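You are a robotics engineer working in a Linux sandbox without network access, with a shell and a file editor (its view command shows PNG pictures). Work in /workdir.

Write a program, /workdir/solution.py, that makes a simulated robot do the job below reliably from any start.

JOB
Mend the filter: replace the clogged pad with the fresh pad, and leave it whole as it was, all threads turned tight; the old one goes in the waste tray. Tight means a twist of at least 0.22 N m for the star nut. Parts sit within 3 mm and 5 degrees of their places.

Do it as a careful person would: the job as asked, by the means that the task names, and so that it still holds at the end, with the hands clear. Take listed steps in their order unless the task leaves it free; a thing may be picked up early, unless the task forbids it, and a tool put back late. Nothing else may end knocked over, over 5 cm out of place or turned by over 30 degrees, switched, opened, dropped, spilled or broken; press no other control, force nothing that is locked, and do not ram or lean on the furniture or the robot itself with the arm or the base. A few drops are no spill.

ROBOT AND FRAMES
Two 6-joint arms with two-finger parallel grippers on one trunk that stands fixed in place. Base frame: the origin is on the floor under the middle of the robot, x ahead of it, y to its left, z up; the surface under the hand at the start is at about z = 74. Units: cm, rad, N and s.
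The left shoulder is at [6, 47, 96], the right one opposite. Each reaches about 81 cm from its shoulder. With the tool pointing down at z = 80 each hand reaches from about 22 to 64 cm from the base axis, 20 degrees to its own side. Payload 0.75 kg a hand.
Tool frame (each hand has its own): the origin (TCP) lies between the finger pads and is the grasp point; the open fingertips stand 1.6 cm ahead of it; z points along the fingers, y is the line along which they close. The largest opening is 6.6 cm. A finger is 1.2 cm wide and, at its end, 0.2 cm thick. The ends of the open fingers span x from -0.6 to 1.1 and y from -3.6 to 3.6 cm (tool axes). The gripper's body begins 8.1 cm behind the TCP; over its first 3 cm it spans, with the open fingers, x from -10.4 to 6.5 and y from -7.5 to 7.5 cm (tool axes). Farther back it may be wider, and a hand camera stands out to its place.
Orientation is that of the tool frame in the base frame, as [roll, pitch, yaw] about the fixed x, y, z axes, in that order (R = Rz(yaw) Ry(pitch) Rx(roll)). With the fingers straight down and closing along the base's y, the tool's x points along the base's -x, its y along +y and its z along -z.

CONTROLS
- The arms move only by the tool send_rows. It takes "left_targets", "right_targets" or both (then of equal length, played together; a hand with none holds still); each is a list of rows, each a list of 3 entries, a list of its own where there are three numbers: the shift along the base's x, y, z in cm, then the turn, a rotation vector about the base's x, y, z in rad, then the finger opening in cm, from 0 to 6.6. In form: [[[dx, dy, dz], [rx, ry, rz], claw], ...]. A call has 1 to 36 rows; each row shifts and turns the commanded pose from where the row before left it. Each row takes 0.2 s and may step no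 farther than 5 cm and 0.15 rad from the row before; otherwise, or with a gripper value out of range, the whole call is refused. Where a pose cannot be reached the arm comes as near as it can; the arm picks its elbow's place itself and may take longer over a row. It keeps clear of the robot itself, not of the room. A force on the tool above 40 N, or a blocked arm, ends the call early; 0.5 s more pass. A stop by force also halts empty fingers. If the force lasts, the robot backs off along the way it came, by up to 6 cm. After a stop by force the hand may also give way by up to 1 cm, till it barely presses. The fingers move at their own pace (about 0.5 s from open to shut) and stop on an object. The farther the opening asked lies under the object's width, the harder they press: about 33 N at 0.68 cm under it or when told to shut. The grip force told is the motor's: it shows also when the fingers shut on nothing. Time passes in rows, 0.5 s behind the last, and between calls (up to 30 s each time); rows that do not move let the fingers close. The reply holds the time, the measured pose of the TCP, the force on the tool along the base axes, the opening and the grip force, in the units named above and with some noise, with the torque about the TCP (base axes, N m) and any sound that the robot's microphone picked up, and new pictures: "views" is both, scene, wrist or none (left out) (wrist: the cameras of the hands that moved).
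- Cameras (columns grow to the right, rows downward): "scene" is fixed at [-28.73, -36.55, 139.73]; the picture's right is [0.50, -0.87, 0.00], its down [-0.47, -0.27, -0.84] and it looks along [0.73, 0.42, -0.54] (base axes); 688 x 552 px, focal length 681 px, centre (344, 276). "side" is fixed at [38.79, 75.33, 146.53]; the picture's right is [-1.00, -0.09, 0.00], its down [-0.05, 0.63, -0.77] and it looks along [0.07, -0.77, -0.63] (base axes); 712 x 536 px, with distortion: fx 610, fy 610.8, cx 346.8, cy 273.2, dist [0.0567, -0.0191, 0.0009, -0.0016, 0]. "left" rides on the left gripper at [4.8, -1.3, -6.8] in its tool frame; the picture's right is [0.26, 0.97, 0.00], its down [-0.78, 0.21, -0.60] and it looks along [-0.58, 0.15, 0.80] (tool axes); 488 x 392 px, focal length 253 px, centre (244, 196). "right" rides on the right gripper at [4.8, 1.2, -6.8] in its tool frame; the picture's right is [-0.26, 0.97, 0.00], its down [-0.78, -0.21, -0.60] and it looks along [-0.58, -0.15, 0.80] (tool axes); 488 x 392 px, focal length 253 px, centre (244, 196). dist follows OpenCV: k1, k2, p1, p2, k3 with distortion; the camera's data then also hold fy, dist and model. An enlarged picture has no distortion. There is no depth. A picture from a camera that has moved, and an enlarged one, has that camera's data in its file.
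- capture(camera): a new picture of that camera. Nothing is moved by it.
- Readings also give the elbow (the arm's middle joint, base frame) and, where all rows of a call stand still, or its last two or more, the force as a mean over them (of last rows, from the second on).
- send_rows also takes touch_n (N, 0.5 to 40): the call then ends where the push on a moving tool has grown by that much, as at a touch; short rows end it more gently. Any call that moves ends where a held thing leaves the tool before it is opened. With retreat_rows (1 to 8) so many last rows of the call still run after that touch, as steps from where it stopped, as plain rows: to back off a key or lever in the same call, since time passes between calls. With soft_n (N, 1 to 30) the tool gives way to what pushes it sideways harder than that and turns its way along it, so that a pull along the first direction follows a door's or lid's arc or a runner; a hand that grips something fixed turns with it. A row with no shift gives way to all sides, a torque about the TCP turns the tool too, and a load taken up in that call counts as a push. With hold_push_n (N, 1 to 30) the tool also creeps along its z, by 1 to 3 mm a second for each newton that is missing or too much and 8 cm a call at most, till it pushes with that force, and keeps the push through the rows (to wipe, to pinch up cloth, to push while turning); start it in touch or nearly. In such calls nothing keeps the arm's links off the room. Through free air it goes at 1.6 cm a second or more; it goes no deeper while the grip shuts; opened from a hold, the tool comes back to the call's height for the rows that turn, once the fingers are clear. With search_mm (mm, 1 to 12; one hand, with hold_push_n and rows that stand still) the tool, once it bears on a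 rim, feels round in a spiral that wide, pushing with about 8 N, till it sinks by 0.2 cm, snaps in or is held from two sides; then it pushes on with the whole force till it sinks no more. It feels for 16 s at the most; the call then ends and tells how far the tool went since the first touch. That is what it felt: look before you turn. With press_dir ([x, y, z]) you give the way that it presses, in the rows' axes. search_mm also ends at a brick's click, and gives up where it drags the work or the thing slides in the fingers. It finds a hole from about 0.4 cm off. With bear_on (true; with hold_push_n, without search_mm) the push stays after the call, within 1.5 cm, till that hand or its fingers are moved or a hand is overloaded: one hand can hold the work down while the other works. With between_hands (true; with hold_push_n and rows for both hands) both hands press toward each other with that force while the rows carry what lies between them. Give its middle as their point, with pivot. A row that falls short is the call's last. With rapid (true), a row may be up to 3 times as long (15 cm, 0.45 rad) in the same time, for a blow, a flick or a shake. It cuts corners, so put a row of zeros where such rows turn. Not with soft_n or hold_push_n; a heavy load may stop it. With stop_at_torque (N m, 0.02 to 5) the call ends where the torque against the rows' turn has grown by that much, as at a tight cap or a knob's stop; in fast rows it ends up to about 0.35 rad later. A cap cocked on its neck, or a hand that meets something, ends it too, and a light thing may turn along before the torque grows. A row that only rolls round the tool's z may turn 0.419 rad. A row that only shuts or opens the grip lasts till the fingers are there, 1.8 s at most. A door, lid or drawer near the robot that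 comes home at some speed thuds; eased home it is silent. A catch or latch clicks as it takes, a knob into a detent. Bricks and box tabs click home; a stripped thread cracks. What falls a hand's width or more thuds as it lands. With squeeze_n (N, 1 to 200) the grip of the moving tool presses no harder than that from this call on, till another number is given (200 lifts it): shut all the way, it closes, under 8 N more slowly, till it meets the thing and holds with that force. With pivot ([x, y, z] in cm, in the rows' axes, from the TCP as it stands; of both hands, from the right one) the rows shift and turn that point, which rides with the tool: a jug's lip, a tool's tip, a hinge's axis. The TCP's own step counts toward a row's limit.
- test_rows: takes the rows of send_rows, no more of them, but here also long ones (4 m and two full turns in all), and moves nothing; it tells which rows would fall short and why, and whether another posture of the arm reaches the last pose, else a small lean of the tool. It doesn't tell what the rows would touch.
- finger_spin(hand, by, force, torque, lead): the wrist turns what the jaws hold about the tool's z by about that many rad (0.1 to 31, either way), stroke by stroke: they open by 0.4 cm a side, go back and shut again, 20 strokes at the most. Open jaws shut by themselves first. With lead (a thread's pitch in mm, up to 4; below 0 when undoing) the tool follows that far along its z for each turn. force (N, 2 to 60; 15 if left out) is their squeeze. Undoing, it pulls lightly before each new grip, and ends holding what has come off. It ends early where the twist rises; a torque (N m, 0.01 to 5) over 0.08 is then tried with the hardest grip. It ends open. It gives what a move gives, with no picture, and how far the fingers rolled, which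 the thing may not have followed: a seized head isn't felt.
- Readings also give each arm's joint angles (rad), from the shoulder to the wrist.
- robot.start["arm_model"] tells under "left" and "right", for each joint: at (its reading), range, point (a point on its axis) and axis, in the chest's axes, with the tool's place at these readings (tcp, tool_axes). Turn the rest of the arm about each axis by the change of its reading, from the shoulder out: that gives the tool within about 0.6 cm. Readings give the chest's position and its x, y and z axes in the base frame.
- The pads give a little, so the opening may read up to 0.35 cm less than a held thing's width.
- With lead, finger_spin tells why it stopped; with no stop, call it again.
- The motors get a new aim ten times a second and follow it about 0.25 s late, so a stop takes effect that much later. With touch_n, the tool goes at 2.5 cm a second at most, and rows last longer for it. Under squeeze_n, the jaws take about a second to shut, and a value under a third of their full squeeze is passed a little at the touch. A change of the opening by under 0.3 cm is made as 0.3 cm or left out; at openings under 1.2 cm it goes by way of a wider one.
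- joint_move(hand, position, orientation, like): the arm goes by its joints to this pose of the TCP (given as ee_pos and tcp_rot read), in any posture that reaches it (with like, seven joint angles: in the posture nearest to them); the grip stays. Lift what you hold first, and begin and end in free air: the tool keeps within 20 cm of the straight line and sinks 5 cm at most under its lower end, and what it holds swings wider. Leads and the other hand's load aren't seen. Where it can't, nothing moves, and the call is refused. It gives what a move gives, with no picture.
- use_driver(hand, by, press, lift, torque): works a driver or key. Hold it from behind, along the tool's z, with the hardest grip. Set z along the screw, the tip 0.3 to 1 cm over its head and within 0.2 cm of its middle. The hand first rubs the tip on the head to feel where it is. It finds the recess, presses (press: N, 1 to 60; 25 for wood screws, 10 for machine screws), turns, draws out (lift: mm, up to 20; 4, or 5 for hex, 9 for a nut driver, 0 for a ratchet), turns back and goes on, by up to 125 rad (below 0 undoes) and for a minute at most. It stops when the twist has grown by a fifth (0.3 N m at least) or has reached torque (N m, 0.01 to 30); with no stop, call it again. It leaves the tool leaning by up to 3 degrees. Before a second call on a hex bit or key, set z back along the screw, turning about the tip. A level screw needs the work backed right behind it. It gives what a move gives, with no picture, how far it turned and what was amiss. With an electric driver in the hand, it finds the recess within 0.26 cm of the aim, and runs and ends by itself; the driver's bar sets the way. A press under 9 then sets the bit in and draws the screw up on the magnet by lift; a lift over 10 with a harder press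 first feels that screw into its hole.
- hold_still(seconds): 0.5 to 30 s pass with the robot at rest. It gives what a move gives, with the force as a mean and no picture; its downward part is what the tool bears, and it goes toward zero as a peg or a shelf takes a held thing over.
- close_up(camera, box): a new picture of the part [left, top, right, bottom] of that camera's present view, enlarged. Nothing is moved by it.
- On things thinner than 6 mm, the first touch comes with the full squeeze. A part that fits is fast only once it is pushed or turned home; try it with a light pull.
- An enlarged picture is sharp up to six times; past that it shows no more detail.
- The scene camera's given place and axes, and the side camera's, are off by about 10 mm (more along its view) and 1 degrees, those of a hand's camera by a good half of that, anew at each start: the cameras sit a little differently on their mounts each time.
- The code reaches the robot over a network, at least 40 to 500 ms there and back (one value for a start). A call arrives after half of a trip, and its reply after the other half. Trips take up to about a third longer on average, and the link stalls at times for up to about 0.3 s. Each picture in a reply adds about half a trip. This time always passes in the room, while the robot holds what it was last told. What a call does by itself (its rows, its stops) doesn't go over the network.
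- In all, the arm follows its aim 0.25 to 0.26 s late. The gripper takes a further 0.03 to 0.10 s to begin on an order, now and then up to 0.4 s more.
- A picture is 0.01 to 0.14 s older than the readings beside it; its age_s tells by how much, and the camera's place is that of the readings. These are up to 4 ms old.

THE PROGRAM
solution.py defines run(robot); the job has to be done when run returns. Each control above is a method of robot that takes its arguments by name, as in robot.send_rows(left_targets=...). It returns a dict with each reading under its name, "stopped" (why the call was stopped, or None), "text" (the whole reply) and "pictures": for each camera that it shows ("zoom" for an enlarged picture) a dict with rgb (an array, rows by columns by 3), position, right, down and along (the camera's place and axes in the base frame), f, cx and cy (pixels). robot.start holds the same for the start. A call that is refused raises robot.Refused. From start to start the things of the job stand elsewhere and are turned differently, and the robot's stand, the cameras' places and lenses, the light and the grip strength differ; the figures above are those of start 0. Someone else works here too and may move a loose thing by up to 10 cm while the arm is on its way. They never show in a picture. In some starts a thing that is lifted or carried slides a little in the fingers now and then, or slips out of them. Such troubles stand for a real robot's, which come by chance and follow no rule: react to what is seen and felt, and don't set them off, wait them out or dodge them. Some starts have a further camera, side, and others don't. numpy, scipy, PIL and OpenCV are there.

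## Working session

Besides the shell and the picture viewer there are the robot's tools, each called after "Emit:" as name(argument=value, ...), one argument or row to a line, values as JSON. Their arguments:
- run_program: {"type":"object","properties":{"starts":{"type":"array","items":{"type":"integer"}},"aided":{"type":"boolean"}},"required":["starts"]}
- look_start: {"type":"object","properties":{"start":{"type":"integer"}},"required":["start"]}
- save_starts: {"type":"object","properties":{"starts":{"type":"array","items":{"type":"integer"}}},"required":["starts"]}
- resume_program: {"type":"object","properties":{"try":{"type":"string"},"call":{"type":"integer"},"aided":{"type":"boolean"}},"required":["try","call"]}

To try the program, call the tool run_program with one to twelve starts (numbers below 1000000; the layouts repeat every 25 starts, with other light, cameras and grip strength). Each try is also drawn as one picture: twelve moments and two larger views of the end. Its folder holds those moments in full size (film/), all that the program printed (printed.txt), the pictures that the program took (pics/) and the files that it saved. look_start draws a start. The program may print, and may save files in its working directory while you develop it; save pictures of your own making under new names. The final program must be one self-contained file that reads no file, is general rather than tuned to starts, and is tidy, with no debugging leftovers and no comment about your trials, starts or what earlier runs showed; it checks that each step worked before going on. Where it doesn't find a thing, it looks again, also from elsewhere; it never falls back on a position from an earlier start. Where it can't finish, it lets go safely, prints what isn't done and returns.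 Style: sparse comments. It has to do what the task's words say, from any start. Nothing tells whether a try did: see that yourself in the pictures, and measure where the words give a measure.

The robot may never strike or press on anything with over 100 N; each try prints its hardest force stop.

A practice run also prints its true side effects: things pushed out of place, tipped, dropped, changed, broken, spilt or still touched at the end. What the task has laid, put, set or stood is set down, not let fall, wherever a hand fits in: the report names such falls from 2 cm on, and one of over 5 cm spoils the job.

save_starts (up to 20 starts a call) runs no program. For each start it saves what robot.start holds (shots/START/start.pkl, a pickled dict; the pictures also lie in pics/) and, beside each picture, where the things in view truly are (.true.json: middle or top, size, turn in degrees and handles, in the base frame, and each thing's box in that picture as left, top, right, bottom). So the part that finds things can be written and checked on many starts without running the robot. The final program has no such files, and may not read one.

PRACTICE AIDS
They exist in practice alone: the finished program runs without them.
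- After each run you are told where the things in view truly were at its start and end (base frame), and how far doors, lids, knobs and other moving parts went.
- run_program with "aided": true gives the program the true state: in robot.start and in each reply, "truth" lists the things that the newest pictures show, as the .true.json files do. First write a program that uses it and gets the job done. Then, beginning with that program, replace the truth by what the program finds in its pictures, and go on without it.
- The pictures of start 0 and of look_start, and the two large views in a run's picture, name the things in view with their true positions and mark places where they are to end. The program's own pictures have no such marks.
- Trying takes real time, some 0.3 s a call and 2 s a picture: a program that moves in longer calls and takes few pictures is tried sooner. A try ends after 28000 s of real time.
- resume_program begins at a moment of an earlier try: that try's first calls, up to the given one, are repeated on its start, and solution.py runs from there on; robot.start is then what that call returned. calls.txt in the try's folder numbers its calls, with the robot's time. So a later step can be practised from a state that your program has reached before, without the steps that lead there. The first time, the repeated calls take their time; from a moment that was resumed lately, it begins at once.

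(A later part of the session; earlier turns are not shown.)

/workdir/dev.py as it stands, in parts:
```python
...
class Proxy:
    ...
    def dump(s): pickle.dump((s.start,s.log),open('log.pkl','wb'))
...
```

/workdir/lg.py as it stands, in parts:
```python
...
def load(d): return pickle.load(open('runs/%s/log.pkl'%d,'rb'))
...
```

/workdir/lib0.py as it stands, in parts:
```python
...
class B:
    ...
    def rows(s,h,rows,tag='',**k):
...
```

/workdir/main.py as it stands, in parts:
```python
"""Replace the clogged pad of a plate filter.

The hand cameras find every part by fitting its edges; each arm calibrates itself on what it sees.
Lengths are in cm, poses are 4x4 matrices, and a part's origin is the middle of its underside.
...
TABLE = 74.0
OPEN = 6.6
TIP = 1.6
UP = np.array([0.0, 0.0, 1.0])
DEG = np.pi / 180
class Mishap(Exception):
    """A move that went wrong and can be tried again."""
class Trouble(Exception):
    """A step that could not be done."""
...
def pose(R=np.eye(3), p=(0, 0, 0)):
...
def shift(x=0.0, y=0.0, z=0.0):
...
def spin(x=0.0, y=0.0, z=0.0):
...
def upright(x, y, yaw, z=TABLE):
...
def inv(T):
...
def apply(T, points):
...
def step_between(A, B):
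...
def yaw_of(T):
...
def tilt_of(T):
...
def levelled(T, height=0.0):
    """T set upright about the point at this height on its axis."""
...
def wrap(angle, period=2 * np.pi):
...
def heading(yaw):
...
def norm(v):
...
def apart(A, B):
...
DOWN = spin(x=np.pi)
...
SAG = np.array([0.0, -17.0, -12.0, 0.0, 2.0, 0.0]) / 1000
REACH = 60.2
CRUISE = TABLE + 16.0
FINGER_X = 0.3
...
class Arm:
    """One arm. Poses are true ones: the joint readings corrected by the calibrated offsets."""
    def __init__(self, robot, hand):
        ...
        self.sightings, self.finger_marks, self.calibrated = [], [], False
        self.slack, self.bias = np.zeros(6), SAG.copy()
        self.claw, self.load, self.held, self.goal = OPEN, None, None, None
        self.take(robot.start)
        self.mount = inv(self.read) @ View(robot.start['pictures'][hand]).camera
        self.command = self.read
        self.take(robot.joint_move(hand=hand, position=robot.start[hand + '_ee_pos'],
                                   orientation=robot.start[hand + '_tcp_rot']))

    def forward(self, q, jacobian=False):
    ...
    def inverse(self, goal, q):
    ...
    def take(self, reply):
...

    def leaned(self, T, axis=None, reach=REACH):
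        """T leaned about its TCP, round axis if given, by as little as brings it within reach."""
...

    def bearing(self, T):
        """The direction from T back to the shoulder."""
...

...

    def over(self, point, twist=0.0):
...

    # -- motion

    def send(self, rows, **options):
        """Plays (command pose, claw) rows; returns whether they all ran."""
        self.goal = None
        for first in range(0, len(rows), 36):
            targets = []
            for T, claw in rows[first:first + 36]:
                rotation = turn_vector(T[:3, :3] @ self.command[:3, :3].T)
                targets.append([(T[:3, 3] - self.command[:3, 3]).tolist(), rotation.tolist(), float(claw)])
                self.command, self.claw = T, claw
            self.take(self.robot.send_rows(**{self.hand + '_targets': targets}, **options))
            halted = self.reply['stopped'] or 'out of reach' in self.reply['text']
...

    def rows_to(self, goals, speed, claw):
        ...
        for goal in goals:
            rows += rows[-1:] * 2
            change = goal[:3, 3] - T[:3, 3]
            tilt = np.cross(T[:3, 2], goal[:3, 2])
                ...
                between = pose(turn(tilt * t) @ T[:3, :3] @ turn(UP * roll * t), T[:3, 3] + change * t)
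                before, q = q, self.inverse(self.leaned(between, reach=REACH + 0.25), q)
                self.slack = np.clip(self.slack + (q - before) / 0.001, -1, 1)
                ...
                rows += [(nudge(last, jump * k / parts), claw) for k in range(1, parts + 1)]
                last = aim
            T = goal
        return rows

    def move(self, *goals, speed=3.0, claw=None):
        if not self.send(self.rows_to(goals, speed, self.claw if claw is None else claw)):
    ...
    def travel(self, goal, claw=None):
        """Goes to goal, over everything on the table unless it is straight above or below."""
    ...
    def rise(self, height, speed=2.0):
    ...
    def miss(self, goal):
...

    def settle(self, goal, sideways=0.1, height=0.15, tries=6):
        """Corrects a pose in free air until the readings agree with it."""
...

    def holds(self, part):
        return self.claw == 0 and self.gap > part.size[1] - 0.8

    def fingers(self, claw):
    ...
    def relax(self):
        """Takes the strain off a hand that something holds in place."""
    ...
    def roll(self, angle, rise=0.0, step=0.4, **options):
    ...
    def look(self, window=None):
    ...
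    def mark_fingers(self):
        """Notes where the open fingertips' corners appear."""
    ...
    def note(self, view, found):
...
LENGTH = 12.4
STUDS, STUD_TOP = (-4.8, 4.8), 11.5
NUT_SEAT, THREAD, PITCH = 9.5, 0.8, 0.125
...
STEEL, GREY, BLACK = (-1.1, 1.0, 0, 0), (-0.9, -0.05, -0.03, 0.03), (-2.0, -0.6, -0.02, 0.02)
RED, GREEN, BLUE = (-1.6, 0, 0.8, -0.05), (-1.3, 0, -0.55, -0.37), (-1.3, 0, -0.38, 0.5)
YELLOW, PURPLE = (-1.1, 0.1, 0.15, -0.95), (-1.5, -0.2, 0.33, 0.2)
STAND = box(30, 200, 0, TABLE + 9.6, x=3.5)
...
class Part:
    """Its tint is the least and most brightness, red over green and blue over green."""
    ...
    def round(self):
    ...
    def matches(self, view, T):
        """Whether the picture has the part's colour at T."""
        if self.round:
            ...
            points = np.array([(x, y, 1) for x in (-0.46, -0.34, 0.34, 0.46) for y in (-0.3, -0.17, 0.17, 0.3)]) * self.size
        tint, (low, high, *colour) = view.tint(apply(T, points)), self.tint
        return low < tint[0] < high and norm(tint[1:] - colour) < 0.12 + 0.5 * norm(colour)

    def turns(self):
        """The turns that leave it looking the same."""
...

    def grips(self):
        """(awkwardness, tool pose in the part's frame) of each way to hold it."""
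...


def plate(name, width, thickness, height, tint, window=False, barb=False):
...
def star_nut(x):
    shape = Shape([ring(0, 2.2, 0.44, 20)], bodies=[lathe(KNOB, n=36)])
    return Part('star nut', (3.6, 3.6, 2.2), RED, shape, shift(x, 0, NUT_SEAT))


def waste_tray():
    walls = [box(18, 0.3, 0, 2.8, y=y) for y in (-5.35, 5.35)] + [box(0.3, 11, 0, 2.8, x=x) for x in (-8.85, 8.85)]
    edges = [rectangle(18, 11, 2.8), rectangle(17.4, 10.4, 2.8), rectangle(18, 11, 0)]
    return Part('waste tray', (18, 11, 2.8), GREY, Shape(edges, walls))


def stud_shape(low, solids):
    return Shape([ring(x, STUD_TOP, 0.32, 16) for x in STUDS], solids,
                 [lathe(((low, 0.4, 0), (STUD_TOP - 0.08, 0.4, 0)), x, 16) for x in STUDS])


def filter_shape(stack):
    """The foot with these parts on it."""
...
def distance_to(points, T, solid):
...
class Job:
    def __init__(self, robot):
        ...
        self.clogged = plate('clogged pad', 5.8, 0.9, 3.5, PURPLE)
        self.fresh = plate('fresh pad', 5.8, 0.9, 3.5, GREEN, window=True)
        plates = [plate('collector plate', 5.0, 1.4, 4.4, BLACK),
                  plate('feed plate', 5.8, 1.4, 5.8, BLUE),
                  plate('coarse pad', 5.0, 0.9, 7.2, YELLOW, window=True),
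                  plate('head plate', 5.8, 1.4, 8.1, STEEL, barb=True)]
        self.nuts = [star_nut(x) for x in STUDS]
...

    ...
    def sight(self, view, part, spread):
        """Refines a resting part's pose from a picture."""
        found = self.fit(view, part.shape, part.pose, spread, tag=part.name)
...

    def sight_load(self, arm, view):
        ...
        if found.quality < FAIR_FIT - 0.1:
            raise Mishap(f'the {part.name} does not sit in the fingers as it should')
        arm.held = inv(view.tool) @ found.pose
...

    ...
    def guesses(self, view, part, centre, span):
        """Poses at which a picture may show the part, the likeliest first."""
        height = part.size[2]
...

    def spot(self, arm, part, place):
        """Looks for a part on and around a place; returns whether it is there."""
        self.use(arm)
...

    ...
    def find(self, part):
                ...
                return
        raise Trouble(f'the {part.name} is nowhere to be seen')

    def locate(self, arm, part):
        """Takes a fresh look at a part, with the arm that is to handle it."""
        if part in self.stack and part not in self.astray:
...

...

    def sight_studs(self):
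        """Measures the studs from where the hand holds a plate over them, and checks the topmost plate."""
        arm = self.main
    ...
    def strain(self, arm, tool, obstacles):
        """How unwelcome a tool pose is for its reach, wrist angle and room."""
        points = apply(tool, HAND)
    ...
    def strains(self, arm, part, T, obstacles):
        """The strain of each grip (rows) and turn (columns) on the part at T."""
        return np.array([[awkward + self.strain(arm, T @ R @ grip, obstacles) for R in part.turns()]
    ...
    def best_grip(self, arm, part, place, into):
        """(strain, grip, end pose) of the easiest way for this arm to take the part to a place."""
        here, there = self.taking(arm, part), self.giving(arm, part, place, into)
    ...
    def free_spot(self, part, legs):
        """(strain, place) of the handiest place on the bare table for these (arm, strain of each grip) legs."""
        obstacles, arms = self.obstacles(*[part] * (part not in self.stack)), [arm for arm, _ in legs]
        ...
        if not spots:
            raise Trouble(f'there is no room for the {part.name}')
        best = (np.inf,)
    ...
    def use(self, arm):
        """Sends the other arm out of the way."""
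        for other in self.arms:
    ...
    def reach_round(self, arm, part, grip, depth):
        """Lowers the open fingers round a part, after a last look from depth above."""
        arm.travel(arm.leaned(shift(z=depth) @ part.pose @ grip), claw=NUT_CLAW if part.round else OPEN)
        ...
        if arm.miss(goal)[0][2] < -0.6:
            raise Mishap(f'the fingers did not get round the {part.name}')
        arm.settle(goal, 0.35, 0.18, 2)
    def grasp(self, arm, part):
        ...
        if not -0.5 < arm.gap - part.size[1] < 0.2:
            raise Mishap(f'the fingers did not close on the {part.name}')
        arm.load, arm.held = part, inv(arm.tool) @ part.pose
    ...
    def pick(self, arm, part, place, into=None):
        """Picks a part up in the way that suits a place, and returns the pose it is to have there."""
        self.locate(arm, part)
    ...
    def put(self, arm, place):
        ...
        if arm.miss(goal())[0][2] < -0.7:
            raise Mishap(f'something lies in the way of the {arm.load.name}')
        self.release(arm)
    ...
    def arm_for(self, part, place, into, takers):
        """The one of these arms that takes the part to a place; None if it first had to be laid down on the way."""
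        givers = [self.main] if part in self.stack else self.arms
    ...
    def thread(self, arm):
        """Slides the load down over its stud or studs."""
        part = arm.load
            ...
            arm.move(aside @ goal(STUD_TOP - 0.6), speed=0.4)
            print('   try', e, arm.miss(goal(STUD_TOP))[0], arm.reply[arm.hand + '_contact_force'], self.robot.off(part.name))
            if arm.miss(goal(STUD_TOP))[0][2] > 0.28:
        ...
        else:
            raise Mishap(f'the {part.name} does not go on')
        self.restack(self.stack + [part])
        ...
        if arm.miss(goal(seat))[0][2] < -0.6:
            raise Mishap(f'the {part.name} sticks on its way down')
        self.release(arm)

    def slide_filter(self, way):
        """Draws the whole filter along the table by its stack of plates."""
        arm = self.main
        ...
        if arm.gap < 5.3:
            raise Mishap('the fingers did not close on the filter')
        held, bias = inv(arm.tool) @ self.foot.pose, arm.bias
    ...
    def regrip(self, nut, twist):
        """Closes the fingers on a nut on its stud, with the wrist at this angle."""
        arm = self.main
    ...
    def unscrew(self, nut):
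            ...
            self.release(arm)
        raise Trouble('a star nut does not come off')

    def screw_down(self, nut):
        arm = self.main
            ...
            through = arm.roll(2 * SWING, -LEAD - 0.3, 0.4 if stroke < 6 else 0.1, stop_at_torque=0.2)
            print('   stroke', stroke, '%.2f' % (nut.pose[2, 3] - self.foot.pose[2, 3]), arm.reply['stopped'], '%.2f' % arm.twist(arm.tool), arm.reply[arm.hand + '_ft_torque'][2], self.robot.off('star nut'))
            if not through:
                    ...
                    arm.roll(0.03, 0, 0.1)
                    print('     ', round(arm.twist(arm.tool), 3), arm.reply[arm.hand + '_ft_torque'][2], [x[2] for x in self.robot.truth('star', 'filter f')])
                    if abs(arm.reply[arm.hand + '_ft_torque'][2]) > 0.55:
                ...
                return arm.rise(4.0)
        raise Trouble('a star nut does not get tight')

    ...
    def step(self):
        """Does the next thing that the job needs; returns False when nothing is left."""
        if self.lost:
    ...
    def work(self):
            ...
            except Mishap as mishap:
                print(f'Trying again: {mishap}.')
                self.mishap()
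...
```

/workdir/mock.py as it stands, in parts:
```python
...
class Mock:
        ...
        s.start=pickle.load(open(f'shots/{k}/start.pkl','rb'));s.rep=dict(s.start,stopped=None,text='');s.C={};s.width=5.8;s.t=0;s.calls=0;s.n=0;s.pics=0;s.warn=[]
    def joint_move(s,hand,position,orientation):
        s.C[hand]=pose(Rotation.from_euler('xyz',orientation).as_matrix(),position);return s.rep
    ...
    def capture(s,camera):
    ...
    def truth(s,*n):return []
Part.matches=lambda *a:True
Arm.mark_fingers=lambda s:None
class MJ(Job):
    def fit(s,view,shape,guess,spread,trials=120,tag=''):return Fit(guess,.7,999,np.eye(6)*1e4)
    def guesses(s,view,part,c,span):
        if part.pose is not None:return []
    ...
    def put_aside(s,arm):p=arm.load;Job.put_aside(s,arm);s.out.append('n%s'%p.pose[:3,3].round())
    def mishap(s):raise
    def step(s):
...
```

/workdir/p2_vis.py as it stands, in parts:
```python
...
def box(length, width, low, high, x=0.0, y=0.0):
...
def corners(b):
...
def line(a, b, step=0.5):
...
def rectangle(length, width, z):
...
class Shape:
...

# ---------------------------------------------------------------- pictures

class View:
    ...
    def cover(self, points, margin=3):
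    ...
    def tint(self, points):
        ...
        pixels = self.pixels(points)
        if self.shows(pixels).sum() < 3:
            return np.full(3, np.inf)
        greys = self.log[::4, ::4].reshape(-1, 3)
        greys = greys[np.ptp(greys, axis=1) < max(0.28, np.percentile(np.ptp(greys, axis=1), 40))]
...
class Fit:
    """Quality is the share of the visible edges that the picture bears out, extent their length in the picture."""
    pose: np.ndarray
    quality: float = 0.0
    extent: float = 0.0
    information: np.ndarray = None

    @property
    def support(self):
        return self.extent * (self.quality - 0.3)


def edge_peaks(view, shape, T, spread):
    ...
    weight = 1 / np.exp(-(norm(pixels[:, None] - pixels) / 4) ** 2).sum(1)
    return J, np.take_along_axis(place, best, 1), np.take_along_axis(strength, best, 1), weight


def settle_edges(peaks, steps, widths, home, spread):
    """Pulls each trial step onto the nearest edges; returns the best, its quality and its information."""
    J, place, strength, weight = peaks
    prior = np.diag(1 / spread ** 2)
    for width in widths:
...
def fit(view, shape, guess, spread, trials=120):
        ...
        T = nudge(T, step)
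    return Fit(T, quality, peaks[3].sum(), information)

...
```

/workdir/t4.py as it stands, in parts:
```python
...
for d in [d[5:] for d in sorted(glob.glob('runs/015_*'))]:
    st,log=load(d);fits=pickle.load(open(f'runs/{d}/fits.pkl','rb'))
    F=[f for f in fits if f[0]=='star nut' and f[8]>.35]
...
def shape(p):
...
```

```bash
cd /workdir && python3 - <<'E'
s=open('p2_vis.py').read()
s=s.replace('''    """Quality is the share of the visible edges that the picture bears out, extent their length in the picture."""
    pose: np.ndarray
    quality: float = 0.0
    extent: float = 0.0
    information: np.ndarray = None

    @property
    def support(self):
        return self.extent * (self.quality - 0.3)
''','''    """Of the edges, a share lies in view; quality is how well those match, support grows with their length."""
    pose: np.ndarray = None
    share: float = 0.0
    quality: float = 0.0
    support: float = 0.0
    information: np.ndarray = None
''')
s=s.replace('''    return J, np.take_along_axis(place, best, 1), np.take_along_axis(strength, best, 1), weight
''','''    return J, np.take_along_axis(place, best, 1), np.take_along_axis(strength, best, 1), weight, keep.mean()
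''')
s=s.replace("    J, place, strength, weight = peaks\n","    J, place, strength, weight, _ = peaks\n")
s=s.replace("    return Fit(T, quality, peaks[3].sum(), information)","    weight, share = peaks[3:]\n    return Fit(T, share, quality, weight.sum() * (quality - 0.3), information)")
s=s.replace('''        if self.shows(pixels).sum() < 3:
            return np.full(3, np.inf)
''','''        if self.shows(pixels).sum() < 3:
            return None
''')
open('p2_vis.py','w').write(s)

s=open('p3_arm.py').read()
s=s.replace('''        self.command = self.read
        self.take(robot.joint_move(hand=hand, position=robot.start[hand + '_ee_pos'],
                                   orientation=robot.start[hand + '_tcp_rot']))
''','''        self.reset_command()
''')
s=s.replace('''        self.slack, self.bias = np.zeros(6), SAG.copy()
        self.claw, self.load, self.held, self.goal = OPEN, None, None, None
''','''        self.claw, self.load, self.held = OPEN, None, None
''')
a=s.index('    def leaned(');b=s.index('    def bearing(')
s=s[:a]+'''    def leaned(self, T, reach=REACH, pivot=None):
        """T leaned about its TCP, or a pivot, by as little as brings it within reach."""
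        axis = np.cross(T[:3, 3] - self.shoulder, UP)
        about = pose(p=T[:3, 3] if pivot is None else pivot)
        for angle in np.arange(0, 45, 0.5) * DEG:
            leaning = about @ spin(*axis / norm(axis) * angle) @ inv(about) @ T
            if self.stretch(leaning) <= reach:
                break
        return leaning

'''+s[b:]
s=s.replace('''    # -- motion

''','''    # -- motion

    def reset_command(self):
        """Gives the arm a known command, as rows are relative and a stop changes it. For free air only."""
        self.command, self.goal = self.forward(self.q + SAG), None
        self.slack, self.bias = np.zeros(6), SAG
        self.take(self.robot.joint_move(hand=self.hand, position=self.command[:3, 3].tolist(),
                                        orientation=Rotation.from_matrix(self.command[:3, :3]).as_euler('xyz').tolist(),
                                        like=self.reply[self.hand + '_joint angles']))

''')
s=s.replace("self.inverse(self.leaned(between, reach=REACH + 0.25), q)","self.inverse(self.leaned(between, REACH + 0.25), q)")
s=s.replace('''            T = goal
        return rows
''','''            T = goal
        return rows + rows[-1:] * 2
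''')
s=s.replace('''            rows += rows[-1:] * 2
            change''','''            change''').replace('''                last = aim
            T = goal
        return rows + rows[-1:] * 2
''','''                last = aim
            rows += rows[-1:] * 2
            T = goal
        return rows
''')
a=s.index('    def settle(');b=s.index('    def holds(')
s=s[:a]+'''    def settle(self, goal, sideways, below, above, tries):
        """Corrects a pose in free air until the readings agree with it; its height may be off by below or above."""
        for _ in range(tries):
            error, angle = self.miss(goal)
            height_ok = -above < error[2] < below
            if norm(error[:2]) < sideways and height_ok and angle < 8 * DEG * sideways:
                break
            if self.goal is not None:
                lag = self.inverse(self.goal, self.q + self.offsets) - self.q - self.offsets
                self.bias = np.clip(self.bias + 0.6 * np.clip(lag, -0.02, 0.02), SAG - 0.04, SAG + 0.04)
            self.move(shift(z=-np.clip(error[2] + 0.04, -above / 2, below)) @ goal if height_ok else goal)

'''+s[b:]
open('p3_arm.py','w').write(s)

s=open('p4_parts.py').read()
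s=s.replace('''        tint, (low, high, *colour) = view.tint(apply(T, points)), self.tint
        return low < tint[0] < high and norm(tint[1:] - colour) < 0.12 + 0.5 * norm(colour)
''','''        tint = view.tint(apply(T, points)) if self.tint else None
        if tint is None:
            return True
        low, high, *colour = self.tint
        return low < tint[0] < high and norm(tint[1:] - colour) < 0.12 + 0.5 * norm(colour)

    def fit(self, view, guess, spread, trials=120):
        """The best fit near guess; it has no quality if the colour is wrong."""
        if self.round:
            spread = (spread[0], spread[0], 7, spread[3], spread[3], spread[5])
        found = max((fit(view, self.shape, guess @ spin(z=phase * DEG), spread, trials)
                     for phase in ((0, 20, -20) if self.round else (0,))), key=lambda f: f.quality)
        return found if self.matches(view, found.pose) else Fit(guess, found.share)
''')
s=s.replace('"""Whether the picture has the part\'s colour at T."""','"""Whether the picture allows the part\'s colour at T."""')
s=s.replace('''    def grips(self):''','''    def turned_like(self, T, model):
        return min((T @ R for R in self.turns()), key=lambda P: abs(wrap(yaw_of(P) - yaw_of(model))))

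    def grips(self):''')
a=s.index('def waste_tray');b=s.index('def stud_shape')
s=s[:a]+'''def waste_tray():
    rims = [line(np.multiply(a, (side, side, 1)), np.multiply(b, (side, side, 1)))
            for side in (-1, 1) for wall in (0, 0.3)
            for a, b in (((-8, 5.5 - wall, 2.8), (8, 5.5 - wall, 2.8)), ((9 - wall, -4.5, 2.8), (9 - wall, 4.5, 2.8)))]
    return Part('waste tray', (18, 11, 2.8), GREY, Shape(rims))


'''+s[b:]
open('p4_parts.py','w').write(s)
E
cat > p5_job.py <<'E'


# ---------------------------------------------------------------- the job

HAND = np.array([(x, y, -8.1) for x in np.linspace(-10.4, 6.5, 7) for y in np.linspace(-7.5, 7.5, 6)]
                + [(x, y, -5.9) for x in (4, 5.7) for y in (-2, 0, 2)]
                + [(FINGER_X + k * (0.5 + 0.3 * t), side * (3.55 + 0.47 * t), TIP - t)
                   for t in (0, 1.5, 3, 4.5, 6) for k in (-1, 1) for side in (-1, 1)])
WORKSPACE = (57.0, 60.0)
EASY_REACH = 58.5
SWING = 2.7
LEAD = PITCH * SWING / np.pi
NUT_CLAW = 5.2
GOOD_FIT, FAIR_FIT = 0.63, 0.45


class Job:
    def __init__(self, robot):
        self.robot = robot
        self.arms = [Arm(robot, 'left'), Arm(robot, 'right')]
        self.clogged = plate('clogged pad', 5.8, 0.9, 3.5, PURPLE)
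        self.fresh = plate('fresh pad', 5.8, 0.9, 3.5, GREEN, window=True)
        plates = [plate('collector plate', 5.0, 1.4, 4.4, BLACK),
                  plate('feed plate', 5.8, 1.4, 5.8, BLUE),
                  plate('coarse pad', 5.0, 0.9, 7.2, YELLOW, window=True),
                  plate('head plate', 5.8, 1.4, 8.1, STEEL, barb=True)]
        self.nuts = [star_nut(x) for x in STUDS]
        self.wanted = [self.fresh, *plates, *self.nuts]
        self.foot, self.tray = Part('filter', (20, 12, 1.0), None, None), waste_tray()
        self.things = [self.foot, self.tray, self.clogged, *self.wanted]
        self.restack([self.clogged, *plates, *self.nuts])
        self.main, self.slid, self.discarded = None, None, False
        self.lost, self.tight = [self.foot, self.fresh, self.tray], []

    def restack(self, stack):
        self.stack = sorted(stack, key=lambda part: (part.seat[2, 3], part.seat[0, 3]))
        self.foot.shape = filter_shape(self.stack)

    def unstack(self, part):
        self.restack([other for other in self.stack if other is not part])

    def lose(self, part):
        """Marks a part as to be looked for, and returns the mishap to raise."""
        self.lost += [other for other in [self.foot] * (part in self.stack) + [part] if other not in self.lost]
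        self.unstack(part)
        return Mishap(f'the {part.name} is not where it should be')

    # -- seeing

    def rest(self, part, T):
        part.pose = levelled(T, STUD_TOP if part is self.foot else part.size[2]) if tilt_of(T) < 3 * DEG else T

    def sight(self, view, part, spread):
        """Refines a resting part's pose from a picture."""
        found = part.fit(view, part.pose, spread)
        if found.quality < FAIR_FIT:
            found = part.fit(view, part.pose, np.multiply(spread, 2.5), 400)
            if found.quality < FAIR_FIT + 0.1:
                raise self.lose(part)
        self.rest(part, found.pose)

    def sight_load(self, arm):
        """Measures how the load sits in the fingers; returns the picture with the load masked."""
        part, view = arm.load, arm.look()
        found = part.fit(view, view.tool @ arm.held, (1.5, 3, 1.5, 0.25, 0.1, 0.2))
        if found.quality < GOOD_FIT:
            wide = part.fit(view, view.tool @ arm.held, (6, 15, 3, 1.0, 0.15, 0.6), 600)
            found = wide if wide.quality > found.quality + 0.03 else found
        if found.quality < FAIR_FIT - 0.1:
            raise Mishap(f'the {part.name} does not sit in the fingers as it should')
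        arm.held = inv(view.tool) @ found.pose
        view.cover(apply(found.pose, corners(part.solid)))
        return view

    def look_at(self, arm, point, height, twist=0.0):
        self.use(arm)
        goal = arm.over(point + UP * height, twist) @ shift(0.36 * (height + 6.8) - 4.8)
        try:
            arm.travel(arm.leaned(goal, EASY_REACH, point), claw=OPEN)
        except Mishap:
            if arm.reply['stopped']:
                raise
            arm.reset_command()
        return arm.look()

    def guesses(self, view, part, centre, span, level=TABLE):
        """Poses at which a picture may show the part, the likeliest first."""
        if part.round:
            others = [nut.pose for nut in self.nuts if nut is not part and nut not in self.stack + self.lost]
            found = [upright(x, y, 0, level) for x, y, _ in red_spots(view, level + 1.6, 3.6)]
            found = [T for T in found if all(apart(T, other) > 2.5 for other in others)]
        else:
            found = [shift(z=-part.size[2]) @ T for T in rectangles(view, *part.size[:2], level + part.size[2], centre, span)]
            found = [T for T in found if part.matches(view, T)]
        if part is self.foot:
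            spots = red_spots(view, TABLE + NUT_SEAT + 1.6, 3.6)
            found[:0] = [upright(*(a + b)[:2] / 2, np.arctan2(*(a - b)[1::-1]))
                         for k, a in enumerate(spots) for b in spots[:k] if 8.3 < norm(a - b) < 11]
        return [T for T in found if 12 < T[0, 3] < 70 and abs(T[1, 3]) < 65]

    def best_fit(self, view, part, guesses, spread, trials=200):
        fits = [part.fit(view, T if part.pose is None else part.turned_like(T, part.pose), spread, trials) for T in guesses]
        return max((f for f in fits if f.quality > FAIR_FIT + 0.05 and f.share > 0.45), key=lambda f: f.support, default=Fit())

    def spot(self, arm, part, place, again=True):
        """Looks for a part on and around a place; returns whether it is there."""
        view = self.look_at(arm, apply(place, (0, 0, 7 if part is self.foot else 0)), 17)
        spread = (1.5, 1.5, 3, 0.5, 0.5, 0.3) if arm.calibrated else (3, 3, 5, 0.8, 0.8, 1)
        found = self.best_fit(view, part, [place], spread)
        if found.quality < GOOD_FIT or part in self.lost or not arm.calibrated:
            guesses = [place] + self.guesses(view, part, place[:2, 3], 52)[:6]
            found = self.best_fit(view, part, guesses, spread)
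            if found.pose is None and part.seat is not None:
                found = self.best_fit(view, part, [shift(z=0.7) @ T for T in guesses], (8, 6, 5, 0.7, 0.7, 0.7), 600)
        if found.pose is None:
            return False
        self.rest(part, found.pose)
        if again and apart(place, found.pose) > 4:
            return self.spot(arm, part, part.pose, False)
        if not arm.calibrated and part is not self.tray and not part.round:
            return self.calibrate(arm, part)
        return True

    def spot_on_filter(self, part):
        """Looks for a part that was lost over the studs; returns whether it lies on the filter."""
        foot = self.foot.pose
        view = self.look_at(self.main, apply(foot, (0, 0, STUD_TOP - 2)), 13)
        guesses = [foot @ part.seat, foot @ shift(part.seat[0, 3], 0, STUD_TOP - part.round)]
        if part.round:
            guesses += [T for T in self.guesses(view, part, None, None, foot[2, 3] + NUT_SEAT) if apart(T, foot) < 7
                        and all(apart(T, foot @ nut.seat) > 2 for nut in self.nuts if nut in self.stack)]
        else:
            guesses += [foot @ shift(z=STUD_TOP - 0.8) @ spin(y=tilt * DEG) for tilt in (-9, 9)]
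        found = self.best_fit(view, part, guesses, (3, 3, 3, 0.4, 0.4, 0.5), 400)
        if found.pose is None:
            return False
        self.rest(part, found.pose)
        off = (inv(foot @ part.seat) @ part.pose)[:3, 3]
        if norm(off[:2]) < 0.6 and off[2] < (THREAD + 0.5 if part.round else 0.4) and tilt_of(part.pose) < 6 * DEG:
            self.restack(self.stack + [part])
        return True

    def likely_places(self, part):
        if part.pose is not None:
            yield upright(*part.pose[:2, 3], yaw_of(part.pose))
            self.use(None)
        yield from self.guesses(View(self.robot.capture(camera='scene')['pictures']['scene']), part, (42, 0), 110)[:2]
        middle = -12 if part.pose is None else part.pose[1, 3]
        for y in sorted((-52, -36, -20, -6, 6, 20, 36, 52), key=lambda y: abs(y - middle)):
            view = self.look_at(self.nearest(shift(y=y)), np.array([40, y, TABLE]), 30, -np.sign(y) * 0.6)
            yield from self.guesses(view, part, (40, y), 80)[:2]

    def find(self, part):
        if part.seat is not None and part.pose is not None and apart(part.pose, self.foot.pose) < 9:
            if self.main and self.spot_on_filter(part):
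                return
        if not any(self.spot(self.nearest(place), part, place) for place in self.likely_places(part)):
            raise Trouble(f'the {part.name} is nowhere to be seen')

    def locate(self, arm, part):
        """Takes a fresh look at a part, with the arm that is to handle it."""
        if part in self.stack:
            self.locate(arm, self.foot)
            part.pose = self.foot.pose @ part.seat
        elif not self.spot(arm, part, part.pose):
            raise self.lose(part)

    def calibrate(self, arm, part):
        """Calibrates an arm on six views of a part; returns whether they agree."""
        arm.sightings, arm.finger_marks, misfits = [], [], []
        top = STUD_TOP if part is self.foot else part.size[2]
        for twist, height in ((0, 17), (1.5, 18), (-1.5, 18), (-0.6, 11), (0.7, 11), (2.6, 12)):
            view = self.look_at(arm, apply(part.pose, (0, 0, top - 2)), height, twist)
            spread = (2, 2, 3, 0.8, 0.8, 0.6) if len(arm.sightings) < 3 else (1, 1, 1, 0.4, 0.4, 0.3)
            found = part.fit(view, part.pose, spread, 400)
            if not arm.finger_marks:
                arm.mark_fingers()
            if found.quality > FAIR_FIT:
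                arm.note(view, found)
                part.pose, misfits = arm.calibrate(part.pose)
        print('   cal', arm.offsets / DEG, arm.mount_error, misfits, len(arm.finger_marks))  #DBG
        arm.calibrated = np.sum(np.less(misfits, 4)) >= 4
        if not arm.calibrated:
            arm.offsets, arm.mount_error = np.zeros(6), np.zeros(6)
        return arm.calibrated

    def sight_studs(self):
        """Measures the studs from where the hand holds a plate over them, and checks the topmost plate."""
        arm = self.main
        self.use(arm)
        tool = min((self.foot.pose @ R @ shift(1.5, 0, STUD_TOP + 3.5) @ DOWN for R in self.foot.turns()),
                   key=lambda T: abs(arm.twist(T)))
        arm.travel(arm.leaned(tool, EASY_REACH + 1), claw=OPEN)
        view = arm.look()
        self.sight(view, self.foot, (0.5, 0.5, 2, 0.4, 0.4, 0.2))
        if not any(part.round for part in self.stack):
            studs = stud_shape(NUT_SEAT, self.foot.shape.solids)
            self.rest(self.foot, fit(view, studs, self.foot.pose, (0.2, 0.2, 0.7, 0.1, 0.1, 0.08)).pose)
            for part in self.stack[-1:]:
                part.pose = self.foot.pose @ part.seat
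                self.sight(view, part, (1, 1, 1, 0.15, 0.15, 0.3))
                if abs(part.pose[2, 3] - self.foot.pose[2, 3] - part.seat[2, 3]) > 0.4:
                    raise self.lose(part)

    # -- planning

    def nearest(self, T):
        return min(self.arms, key=lambda arm: norm(arm.shoulder - T[:3, 3]))

    def nut_stretch(self, arm):
        return max(arm.stretch(self.foot.pose @ nut.seat @ shift(z=4.5) @ DOWN) for nut in self.nuts)

    def obstacles(self, *ignored):
        found = [(np.eye(4), STAND)]
        if not any(thing is self.foot or thing in self.stack for thing in ignored):
            found.append((self.foot.pose, box(LENGTH + 1, 5.8, 0, 12.0)))
        return found + [(thing.pose, thing.solid) for thing in self.things
                        if thing not in self.stack and thing not in ignored]

    def strain(self, arm, tool, obstacles):
        """How unwelcome a tool pose is for its reach, wrist angle and room."""
        points = apply(tool, HAND)
        room = min(distance_to(points, T, solid) for T, solid in obstacles)
        return (2 * max(arm.stretch(tool) - EASY_REACH, 0) ** 2 + 4 * max(2.0 - room, 0) ** 2
                + 0.2 * abs(arm.twist(tool)) + 100 * (abs(arm.twist(tool)) > SWING))

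    def strains(self, arm, part, T, obstacles):
        """The strain of each grip (rows) and turn (columns) on the part at T."""
        return np.array([[awkward + self.strain(arm, T @ R @ grip, obstacles) for R in part.turns()]
                         for awkward, grip in part.grips()])

    def taking(self, arm, part):
        return self.strains(arm, part, part.pose, self.obstacles(part))

    def giving(self, arm, part, place, into):
        return self.strains(arm, part, place, self.obstacles(into, *[part] * (part not in self.stack)))

    def best_grip(self, arm, part, place, into):
        """(strain, grip, end pose) of the easiest way for this arm to take the part to a place."""
        here, there = self.taking(arm, part), self.giving(arm, part, place, into)
        total = here.min(1) + there.min(1)
        k = total.argmin()
        first, last = (part.turns()[strains[k].argmin()] for strains in (here, there))
        return total[k], first @ part.grips()[k][1], place @ last @ inv(first)

    def free_spot(self, part, legs):
        """(strain, place) of the handiest place on the bare table for these (arm, strain of each grip) legs."""
        obstacles, arms = self.obstacles(*[part] * (part not in self.stack)), [arm for arm, _ in legs]
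        outline = np.vstack([rectangle(part.size[0], part.size[1] + 2, 0)[::2, :3], (0, 0, 0)])
        spots = []
        for x, y in np.mgrid[24:55:2, -58:59:2].reshape(2, -1).T:
            stretch = {arm: arm.stretch(shift(x, y, TABLE + 2) @ DOWN) for arm in self.arms}
            if max(stretch[arm] for arm in arms) > EASY_REACH + 12:
                continue
            cost = 0.1 * apart(shift(x, y), self.foot.pose)
            cost += 0.3 * sum(max(s - 55 if arm in arms else 70 - s, 0) for arm, s in stretch.items())
            for yaw in np.arange(0, np.pi, np.pi / (1 if part.round else 2 if len(arms) == 1 else 6)):
                T = upright(x, y, yaw)
                points = apply(T, outline)
                room = min(distance_to(points, P, solid) for P, solid in obstacles)
                if room > 1.5 and (np.abs(points[:, :2]) < WORKSPACE).all():
                    spots.append((cost + 0.6 * max(3 - room, 0), T))
        if not spots:
            raise Trouble(f'there is no room for the {part.name}')
        best = (np.inf,)
        for cost, T in sorted(spots, key=lambda spot: spot[0])[:400]:
            if cost + sum(np.min(other_end) for _, other_end in legs) > best[0]:
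                break
            strain = sum((other_end + self.strains(arm, part, T, obstacles).min(1)).min() for arm, other_end in legs)
            best = min(best, (cost + strain, strain, T), key=lambda spot: spot[0])
        return best[1:]

    # -- handling

    def use(self, arm):
        """Sends the other arm out of the way."""
        for other in self.arms:
            rest = other.over((28, 0.9 * other.shoulder[1], CRUISE + 8))
            if other is not arm and apart(other.tool, rest) > 3:
                other.travel(rest)

    def reach_round(self, arm, part, grip, depth):
        """Lowers the open fingers round a part, after a last look from depth above."""
        arm.travel(arm.leaned(shift(z=depth + 0.3) @ part.pose @ grip), claw=NUT_CLAW if part.round else OPEN)
        before = part.pose
        self.sight(arm.look(), part, (0.7, 0.7, 1.5, 0.25, 0.25, 0.15))
        if part.round:
            grip = spin(z=yaw_of(before) - yaw_of(part.pose)) @ grip
        goal = arm.leaned(part.pose @ grip)
        arm.settle(shift(z=depth) @ goal, 0.15, 0.45, 0.8, 4)
        arm.move(goal, speed=0.6)
        if arm.miss(goal)[0][2] < -0.6:
            raise Mishap(f'the fingers did not get round the {part.name}')
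        arm.settle(goal, 0.35, 0.3, 0.18, 2)

    def grasp(self, arm, part):
        arm.fingers(0)
        if not -0.5 < arm.gap - part.size[1] < 0.2:
            raise Mishap(f'the fingers did not close on the {part.name}')
        arm.load, arm.held = part, inv(arm.tool) @ part.pose
        arm.relax()

    def lift(self, arm):
        part = arm.load
        if part in self.stack:
            arm.rise(self.foot.pose[2, 3] + STUD_TOP + 1.5 - part.pose[2, 3], 1.0)
            self.unstack(part)
        else:
            under = STAND[1, 0] + 2.5 - apply(part.pose, corners(part.solid))[:, 0].min()
            if under > 0:
                arm.move(shift(z=0.8) @ arm.tool, shift(under, 0, 0.8) @ arm.tool, speed=1.0)
            arm.rise(2.0, 1.0)
        self.sight_load(arm)

    def pick(self, arm, part, place, into=None):
        """Picks a part up in the way that suits a place, and returns the pose it is to have there."""
        self.locate(arm, part)
        _, grip, place = self.best_grip(arm, part, place, into)
        self.reach_round(arm, part, grip, part.size[2] + 0.4)
        self.grasp(arm, part)
        self.lift(arm)
        return place

    def release(self, arm):
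        part, arm.load = arm.load, None
        part.pose = levelled(arm.tool @ arm.held)
        arm.relax()
        arm.fingers(NUT_CLAW if part.round else OPEN)

    def put(self, arm, place, into=None):
        def goal():
            T = arm.leaned(place @ inv(arm.held))
            return shift(z=place[2, 3] - apply(T @ arm.held, corners(arm.load.solid))[:, 2].min()) @ T

        arm.travel(shift(z=4.0) @ goal())
        view = self.sight_load(arm)
        if into:
            found = fit(view, into.shape, into.pose, (0.5, 0.5, 2, 0.4, 0.4, 0.2))
            if found.share > 0.1 and found.quality < FAIR_FIT - 0.15:
                raise self.lose(into)
        arm.settle(shift(z=4.0) @ goal(), 0.3, 1.0, 1.0, 3)
        arm.move(shift(z=-0.3) @ goal(), speed=0.8)
        if arm.miss(goal())[0][2] < -0.7:
            raise Mishap(f'something lies in the way of the {arm.load.name}')
        self.release(arm)
        arm.rise(4.0)

    def put_aside(self, arm):
        _, spot = self.free_spot(arm.load, [(arm, 0)])
        self.put(arm, min((spot @ R for R in arm.load.turns()), key=lambda T: abs(arm.twist(T @ inv(arm.held)))))

    def set_aside(self, part):
        if part in self.stack:
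            part.pose = self.foot.pose @ part.seat
        arm, strains = self.taker_of(part)
        self.put(arm, self.pick(arm, part, self.free_spot(part, [(arm, strains)])[1]))

    def taker_of(self, part):
        """The arm that picks the part up most easily, and the strain of each grip."""
        arms = [self.main] if part in self.stack else self.arms
        return min(((arm, self.taking(arm, part).min(1)) for arm in arms),
                   key=lambda leg: leg[1].min() - (leg[0] is self.main))

    def arm_for(self, part, place, into, arms):
        """The one of these arms that takes the part to a place; None if it first had to be laid down on the way."""
        direct = {arm: self.best_grip(arm, part, place, into)[0] for arm in arms
                  if arm is self.main or part not in self.stack}
        arm = min(direct, key=direct.get)
        if direct[arm] < 4:
            return arm
        first = self.taker_of(part)
        last = min(((other, self.giving(other, part, place, into).min(1)) for other in arms), key=lambda leg: leg[1].min())
        strain, spot = self.free_spot(part, [first, last])
        if direct[arm] < strain + 3:
            return arm
        self.put(first[0], self.pick(first[0], part, spot))

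    def thread(self, arm):
        """Slides the load down over its stud or studs."""
        part = arm.load

        def goals(height):
            return [self.foot.pose @ shift(part.seat[0, 3], 0, height) @ R @ inv(arm.held) for R in part.turns()]

        def goal(height):
            return min(goals(height), key=lambda T: abs(wrap(yaw_of(T) - yaw_of(arm.tool))))

        arm.travel(min(goals(STUD_TOP + 1.4), key=lambda T: abs(arm.twist(T)) + 2 * max(arm.stretch(T) - EASY_REACH, 0)))
        for dx, dy in ((0, 0), (0, 0), (0, 0), (0.15, 0), (-0.15, 0), (0, 0.15), (0, -0.15), (0, 0)):
            self.sight_load(arm)
            aside = shift(dx, dy)
            arm.move(aside @ goal(STUD_TOP + 0.6), speed=0.4)
            arm.settle(aside @ goal(STUD_TOP + 0.45), 0.08, 0.3, 0.3, 5)
            e = arm.miss(goal(STUD_TOP))[0]  #DBG
            arm.move(aside @ goal(STUD_TOP - 0.7), speed=0.4)
            print('   try', e, arm.miss(goal(STUD_TOP))[0], arm.reply[arm.hand + '_contact_force'], self.robot.off(part.name))  #DBG
            if arm.miss(goal(STUD_TOP))[0][2] > 0.3:
                break
            arm.move(goal(STUD_TOP + 1.2))
        else:
            raise Mishap(f'the {part.name} does not go on')
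        seat = part.seat[2, 3] + (THREAD if part.round else 0)
        arm.move(goal(seat - 0.3), speed=0.8)
        print('   seat', arm.miss(goal(seat))[0], arm.reply[arm.hand + '_contact_force'], self.robot.off(part.name))  #DBG
        if arm.miss(goal(seat))[0][2] < -0.6:
            raise Mishap(f'the {part.name} sticks on its way down')
        self.restack(self.stack + [part])
        self.release(arm)

    def slide_filter(self, way):
        """Draws the whole filter along the table by its stack of plates."""
        arm = self.main
        self.locate(arm, self.foot)
        grip = min((R @ shift(z=6.1) @ DOWN @ shift(-FINGER_X, 0, -TIP) for R in self.foot.turns()),
                   key=lambda G: abs(arm.twist(self.foot.pose @ G)))
        self.reach_round(arm, self.foot, grip, 4.2)
        arm.fingers(0)
        if arm.gap < 5.3:
            raise Mishap('the fingers did not close on the filter')
        held, bias = inv(arm.tool) @ self.foot.pose, arm.bias
        goal = shift(*way) @ arm.tool
        arm.move(goal, speed=0.4)
        arm.settle(goal, 0.5, 0.6, 0.6, 3)
        arm.bias, self.foot.pose = bias, levelled(arm.tool @ held)
        arm.relax()
        arm.fingers(OPEN)
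        arm.rise(7.0)

    # -- nuts

    def go_to_nut(self, nut, twist):
        arm = self.main
        self.locate(arm, nut)
        nut.pose = shift(z=THREAD / 2) @ nut.pose
        self.reach_round(arm, nut, inv(nut.pose) @ arm.over(apply(nut.pose, (0, 0, 2.5)), twist), 2.9)

    def regrip(self, nut, twist):
        """Closes the fingers on a nut on its stud, with the wrist at this angle."""
        arm = self.main
        arm.roll(twist - arm.twist(arm.tool))
        self.sight(arm.look(), nut, (0.5, 0.5, 7, 0.2, 0.2, 0.15))
        arm.settle(arm.over(apply(nut.pose, (0, 0, 2.5)), twist), 0.16, 0.35, 0.35, 4)
        self.grasp(arm, nut)

    def unscrew(self, nut):
        arm = self.main
        self.go_to_nut(nut, SWING)
        for stroke in range(1, 20):
            self.regrip(nut, SWING)
            arm.roll(-2 * SWING, LEAD)
            nut.pose = levelled(arm.tool @ arm.held)
            if stroke * LEAD >= THREAD:
                before = arm.tool
                arm.rise(0.6)
                if arm.tool[2, 3] > before[2, 3] + 0.3:
                    return self.lift(arm)
            self.release(arm)
        raise Trouble('a star nut does not come off')

    def screw_down(self, nut):
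        arm = self.main
        if apart(arm.tool, self.foot.pose @ nut.seat) > 1 or arm.tool[2, 3] > nut.pose[2, 3] + 3.2:
            self.go_to_nut(nut, -SWING)
        for stroke in range(1, 20):
            self.regrip(nut, -SWING)
            through = arm.roll(2 * SWING, -LEAD - 0.3, 0.4 if stroke < 6 else 0.1, stop_at_torque=0.2)
            print('   stroke', stroke, '%.2f' % (nut.pose[2, 3] - self.foot.pose[2, 3]), arm.reply['stopped'], '%.2f' % arm.twist(arm.tool), arm.reply[arm.hand + '_ft_torque'][2], self.robot.off('star nut'))  #DBG
            if not through:
                for _ in range(8):
                    arm.roll(0.03, 0, 0.1)
                    print('     ', round(arm.twist(arm.tool), 3), arm.reply[arm.hand + '_ft_torque'][2], [x[2] for x in self.robot.truth('star', 'filter f')])  #DBG
                    if abs(arm.reply[arm.hand + '_ft_torque'][2]) > 0.55:
                        break
            self.release(arm)
            if not through:
                self.tight.append(nut)
                return arm.rise(4.0)
        raise Trouble('a star nut does not get tight')

    # -- steps

    def in_tray(self, part):
        return bool((np.abs(apply(inv(self.tray.pose) @ part.pose, corners(part.solid))) < (9, 5.5, 2.8)).all())

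    def astray(self):
        """The loose parts that lie on something else than the table."""
        loose = [part for part in [self.clogged] * (not self.discarded) + self.wanted if part not in self.stack]
        return [part for part in loose if part.pose[2, 3] > TABLE + 0.8]

    def take_off(self, part):
        if part.round:
            self.unscrew(part)
            self.put_aside(self.main)
        elif part is self.clogged:
            self.discard()
        else:
            self.set_aside(part)

    def discard(self):
        pad, floor = self.clogged, shift(z=0.4)
        if pad in self.stack:
            pad.pose = self.foot.pose @ pad.seat
        arm = self.arm_for(pad, self.tray.pose @ floor, self.tray, self.arms)
        if arm:
            self.locate(arm, pad) if not arm.calibrated else None
            self.locate(arm, self.tray)
            self.put(arm, self.pick(arm, pad, self.tray.pose @ floor, self.tray), self.tray)
            self.locate(arm, self.tray)
            self.locate(arm, pad)
            self.discarded = self.in_tray(pad)

    def put_on(self, part):
        if self.arm_for(part, self.foot.pose @ part.seat, self.foot, [self.main]):
            self.sight_studs()
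            self.pick(self.main, part, self.foot.pose @ part.seat, self.foot)
            self.thread(self.main)
            if not part.round:
                self.main.rise(self.foot.pose[2, 3] + STUD_TOP + 3.5 - self.main.tool[2, 3])

    def step(self):
        """Does the next thing that the job needs; returns False when nothing is left."""
        slack = [nut for nut in self.nuts if nut in self.stack and nut not in self.tight]
        if self.lost:
            self.find(self.lost[0])
            self.lost.pop(0)
        elif self.main is None:
            self.main = min(self.arms, key=self.nut_stretch)
            self.locate(self.main, self.foot)
        elif self.slid is None:
            excess = self.nut_stretch(self.main) - EASY_REACH
            way = heading(self.main.bearing(self.foot.pose)) * (excess + 0.3) * (excess > 0.6)
            if way.any():
                self.slide_filter(way)
            self.slid = way
        elif self.astray():
            self.set_aside(max(self.astray(), key=lambda part: part.pose[2, 3]))
        elif self.stack != self.wanted[:len(self.stack)]:
            self.take_off(self.stack[-1])
        elif not self.discarded:
            self.discard()
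        elif slack:
            self.screw_down(slack[0])
        elif len(self.stack) < len(self.wanted):
            self.put_on(self.wanted[len(self.stack)])
        elif norm(self.slid) > 1.5:
            self.slide_filter(-self.slid)
            self.slid = np.zeros(2)
        else:
            self.use(None)
            return False
        return True

    def recover(self):
        """Empties the hands and lifts them clear."""
        for arm in self.arms:
            part = arm.load
            if part and arm.holds(part) and part not in self.stack:
                arm.rise(2.0)
                self.put_aside(arm)
            elif part:
                slipped = not arm.holds(part)
                self.release(arm)
                if slipped:
                    self.lose(part)
            elif arm.claw == 0:
                arm.fingers(min(max(arm.gap + 1.7, NUT_CLAW), OPEN))
            if arm.tool[2, 3] < CRUISE - 1:
                arm.rise(CRUISE - arm.tool[2, 3])
            arm.reset_command()

    def work(self):
        upset, mishaps = False, 0
        for _ in range(80):
            try:
                if upset:
                    self.recover()
                upset = False
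                if not self.step():
                    return
            except Mishap as mishap:
                upset, mishaps = True, mishaps + 1
                if mishaps > 8:
                    raise Trouble(str(mishap))
                print(f'Trying again: {mishap}.')
        raise Trouble('it makes no headway')
E
cat > devjob.py <<'E'
import main
from main import *
from dev import *
import traceback,sys
STATE={}
_fit=main.fit
def logged_fit(view,shape,guess,spread,trials=120):
    f=_fit(view,shape,guess,spread,trials);robot=STATE['robot'];fr=sys._getframe(1);names=[];part=None
    while fr and len(names)<2:
        n=fr.f_code.co_name
        if n=='fit':part=fr.f_locals['self']
        elif n[0]!='<' and n not in('w','best_fit'):names.append(n)
        fr=fr.f_back
    tag=names[0]+' '+(part.name if part else '-')
    d=step_between(guess,f.pose);ok=part is None or part.matches(view,f.pose)
    robot.fits.append((tag,max(i for i,l in enumerate(robot.log) if l[0]=='capture' and l[1]['camera']!='scene'),view.camera,view.tool,np.packbits(view.clear),shape,guess,f.pose,f.quality))
    print('  fit#%d c%d %s q%.2f s%.0f v%.2f'%(len(robot.fits),len(robot.log),tag,f.quality,f.support,f.share),(d[:3]/DEG).round(1),d[3:].round(2),'' if ok else 'TINT')
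    return f
class Dev(Job):
    def recover(s):
        print('   !! c%d'%len(s.robot.log),[r['stopped'] for n,k,r in s.robot.log if n=='send_rows'][-1],[l for n,k,r in s.robot.log[-3:] for l in r['text'].split('\n') if 'ound' in l or 'reach' in l])
        for x in s.robot.capture(camera='scene').get('truth',[]):
            if 'centre' in x and 'leaf' not in x['name']:print('      ',x['name'],x['centre'],x['yaw'],x['tilt'])
        Job.recover(s)
def traced(cls):
    for n in ('pick','lift','put','thread','unscrew','screw_down','calibrate','slide_filter','find','sight_studs','recover','discard','inspect','tighten'):
        if not hasattr(cls,n):continue
        def w(s,*a,_f=getattr(cls,n),_n=n,**k):
            print(_n,'c%d'%len(s.robot.log),*[getattr(x,'name',getattr(x,'hand',x[:3,3].round(1) if isinstance(x,np.ndarray) and x.ndim==2 else '')) for x in a])
            return _f(s,*a,**k)
        setattr(cls,n,w)
traced(Dev)
def go(robot,cls,fn='work'):
    import io,contextlib
    robot=Proxy(robot);robot.fits=[];out=io.StringIO();STATE['robot']=robot;main.fit=logged_fit
    try:
        with contextlib.redirect_stdout(out):
            try: getattr(cls(robot),fn)()
            except Exception: print(traceback.format_exc()[-900:])
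    finally:
        open('trace.txt','w').write(out.getvalue())
        print(' | '.join(l.replace('Trying again: the ','')[:60] for l in out.getvalue().split('\n') if l[:1].isupper() or 'Error' in l or 'Trouble:' in l)[-330:])
        robot.dump();pickle.dump(robot.fits,open('fits.pkl','wb'))
E
python3 - <<'E'
m=open('/workdir/mock.py').read()
m=m.replace("def joint_move(s,hand,position,orientation):","def joint_move(s,hand,position,orientation,like):")
m=m.replace("    def fit(s,view,shape,guess,spread,trials=120,tag=''):return Fit(guess,.7,999,np.eye(6)*1e4)\n","")
m=m.replace("Part.matches=lambda *a:True","Part.matches=lambda *a:True\nmain.fit=lambda view,shape,guess,*a:Fit(guess,1,.7,50,np.eye(6)*1e4)")
m=m.replace("def mishap(s):raise","def recover(s):raise ValueError('mishap')").replace("def guesses(s,view,part,c,span):","def guesses(s,view,part,c,span,level=0):")
open('/workdir/mock.py','w').write(m)
E
sh build.sh; time timeout 550 python3 mock.py 0 2 9 14 16 23
```

```text
0 t769 c364 p115 7s n[50. 18. 74.] n[46. 26. 74.] l:hea>32,28 l:coa>48,36 l:fee>32,38 l:col>48,46 l:clo>28,-2 r:clo>w r:fre>28,-2
2 t809 c381 p119 8s slide[-1.1  1. ] n[46. 28. 74.] n[54. 26. 74.] l:hea>30,20 l:coa>34,34 l:fee>50,38 l:col>34,44 l:clo>34,0 r:clo>w r:fre>32,0 slide[ 1.1 -1. ]
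9 t804 c367 p115 9s n[30. 20. 74.] n[38. 22. 74.] l:hea>50,22 l:coa>38,32 l:fee>52,34 l:col>38,42 l:clo>32,-10 r:clo>w r:fre>28,-14!17
14 t738 c351 p105 6s slide[-1.8 -2.7] n[ 36. -20.  74.] n[ 28. -20.  74.] r:hea>36,-30 r:coa>36,-40 r:fee>36,-50 r:col>50,-48 r:clo>w slide[1.8 2.7]
16 t746 c353 p111 6s n[46. 16. 74.] n[40. 26. 74.] l:hea>46,44 l:coa>32,34 l:fee>30,22 l:col>50,54 l:clo>34,10 r:clo>w
23 t744 c354 p112 7s n[50. 40. 74.] n[32. 18. 74.] l:hea>38,44 l:coa>28,30 l:fee>46,54 l:col>30,54 l:clo>30,2 r:clo>w
real	0m23.179s
user	0m42.050s
sys	0m0.277s
```

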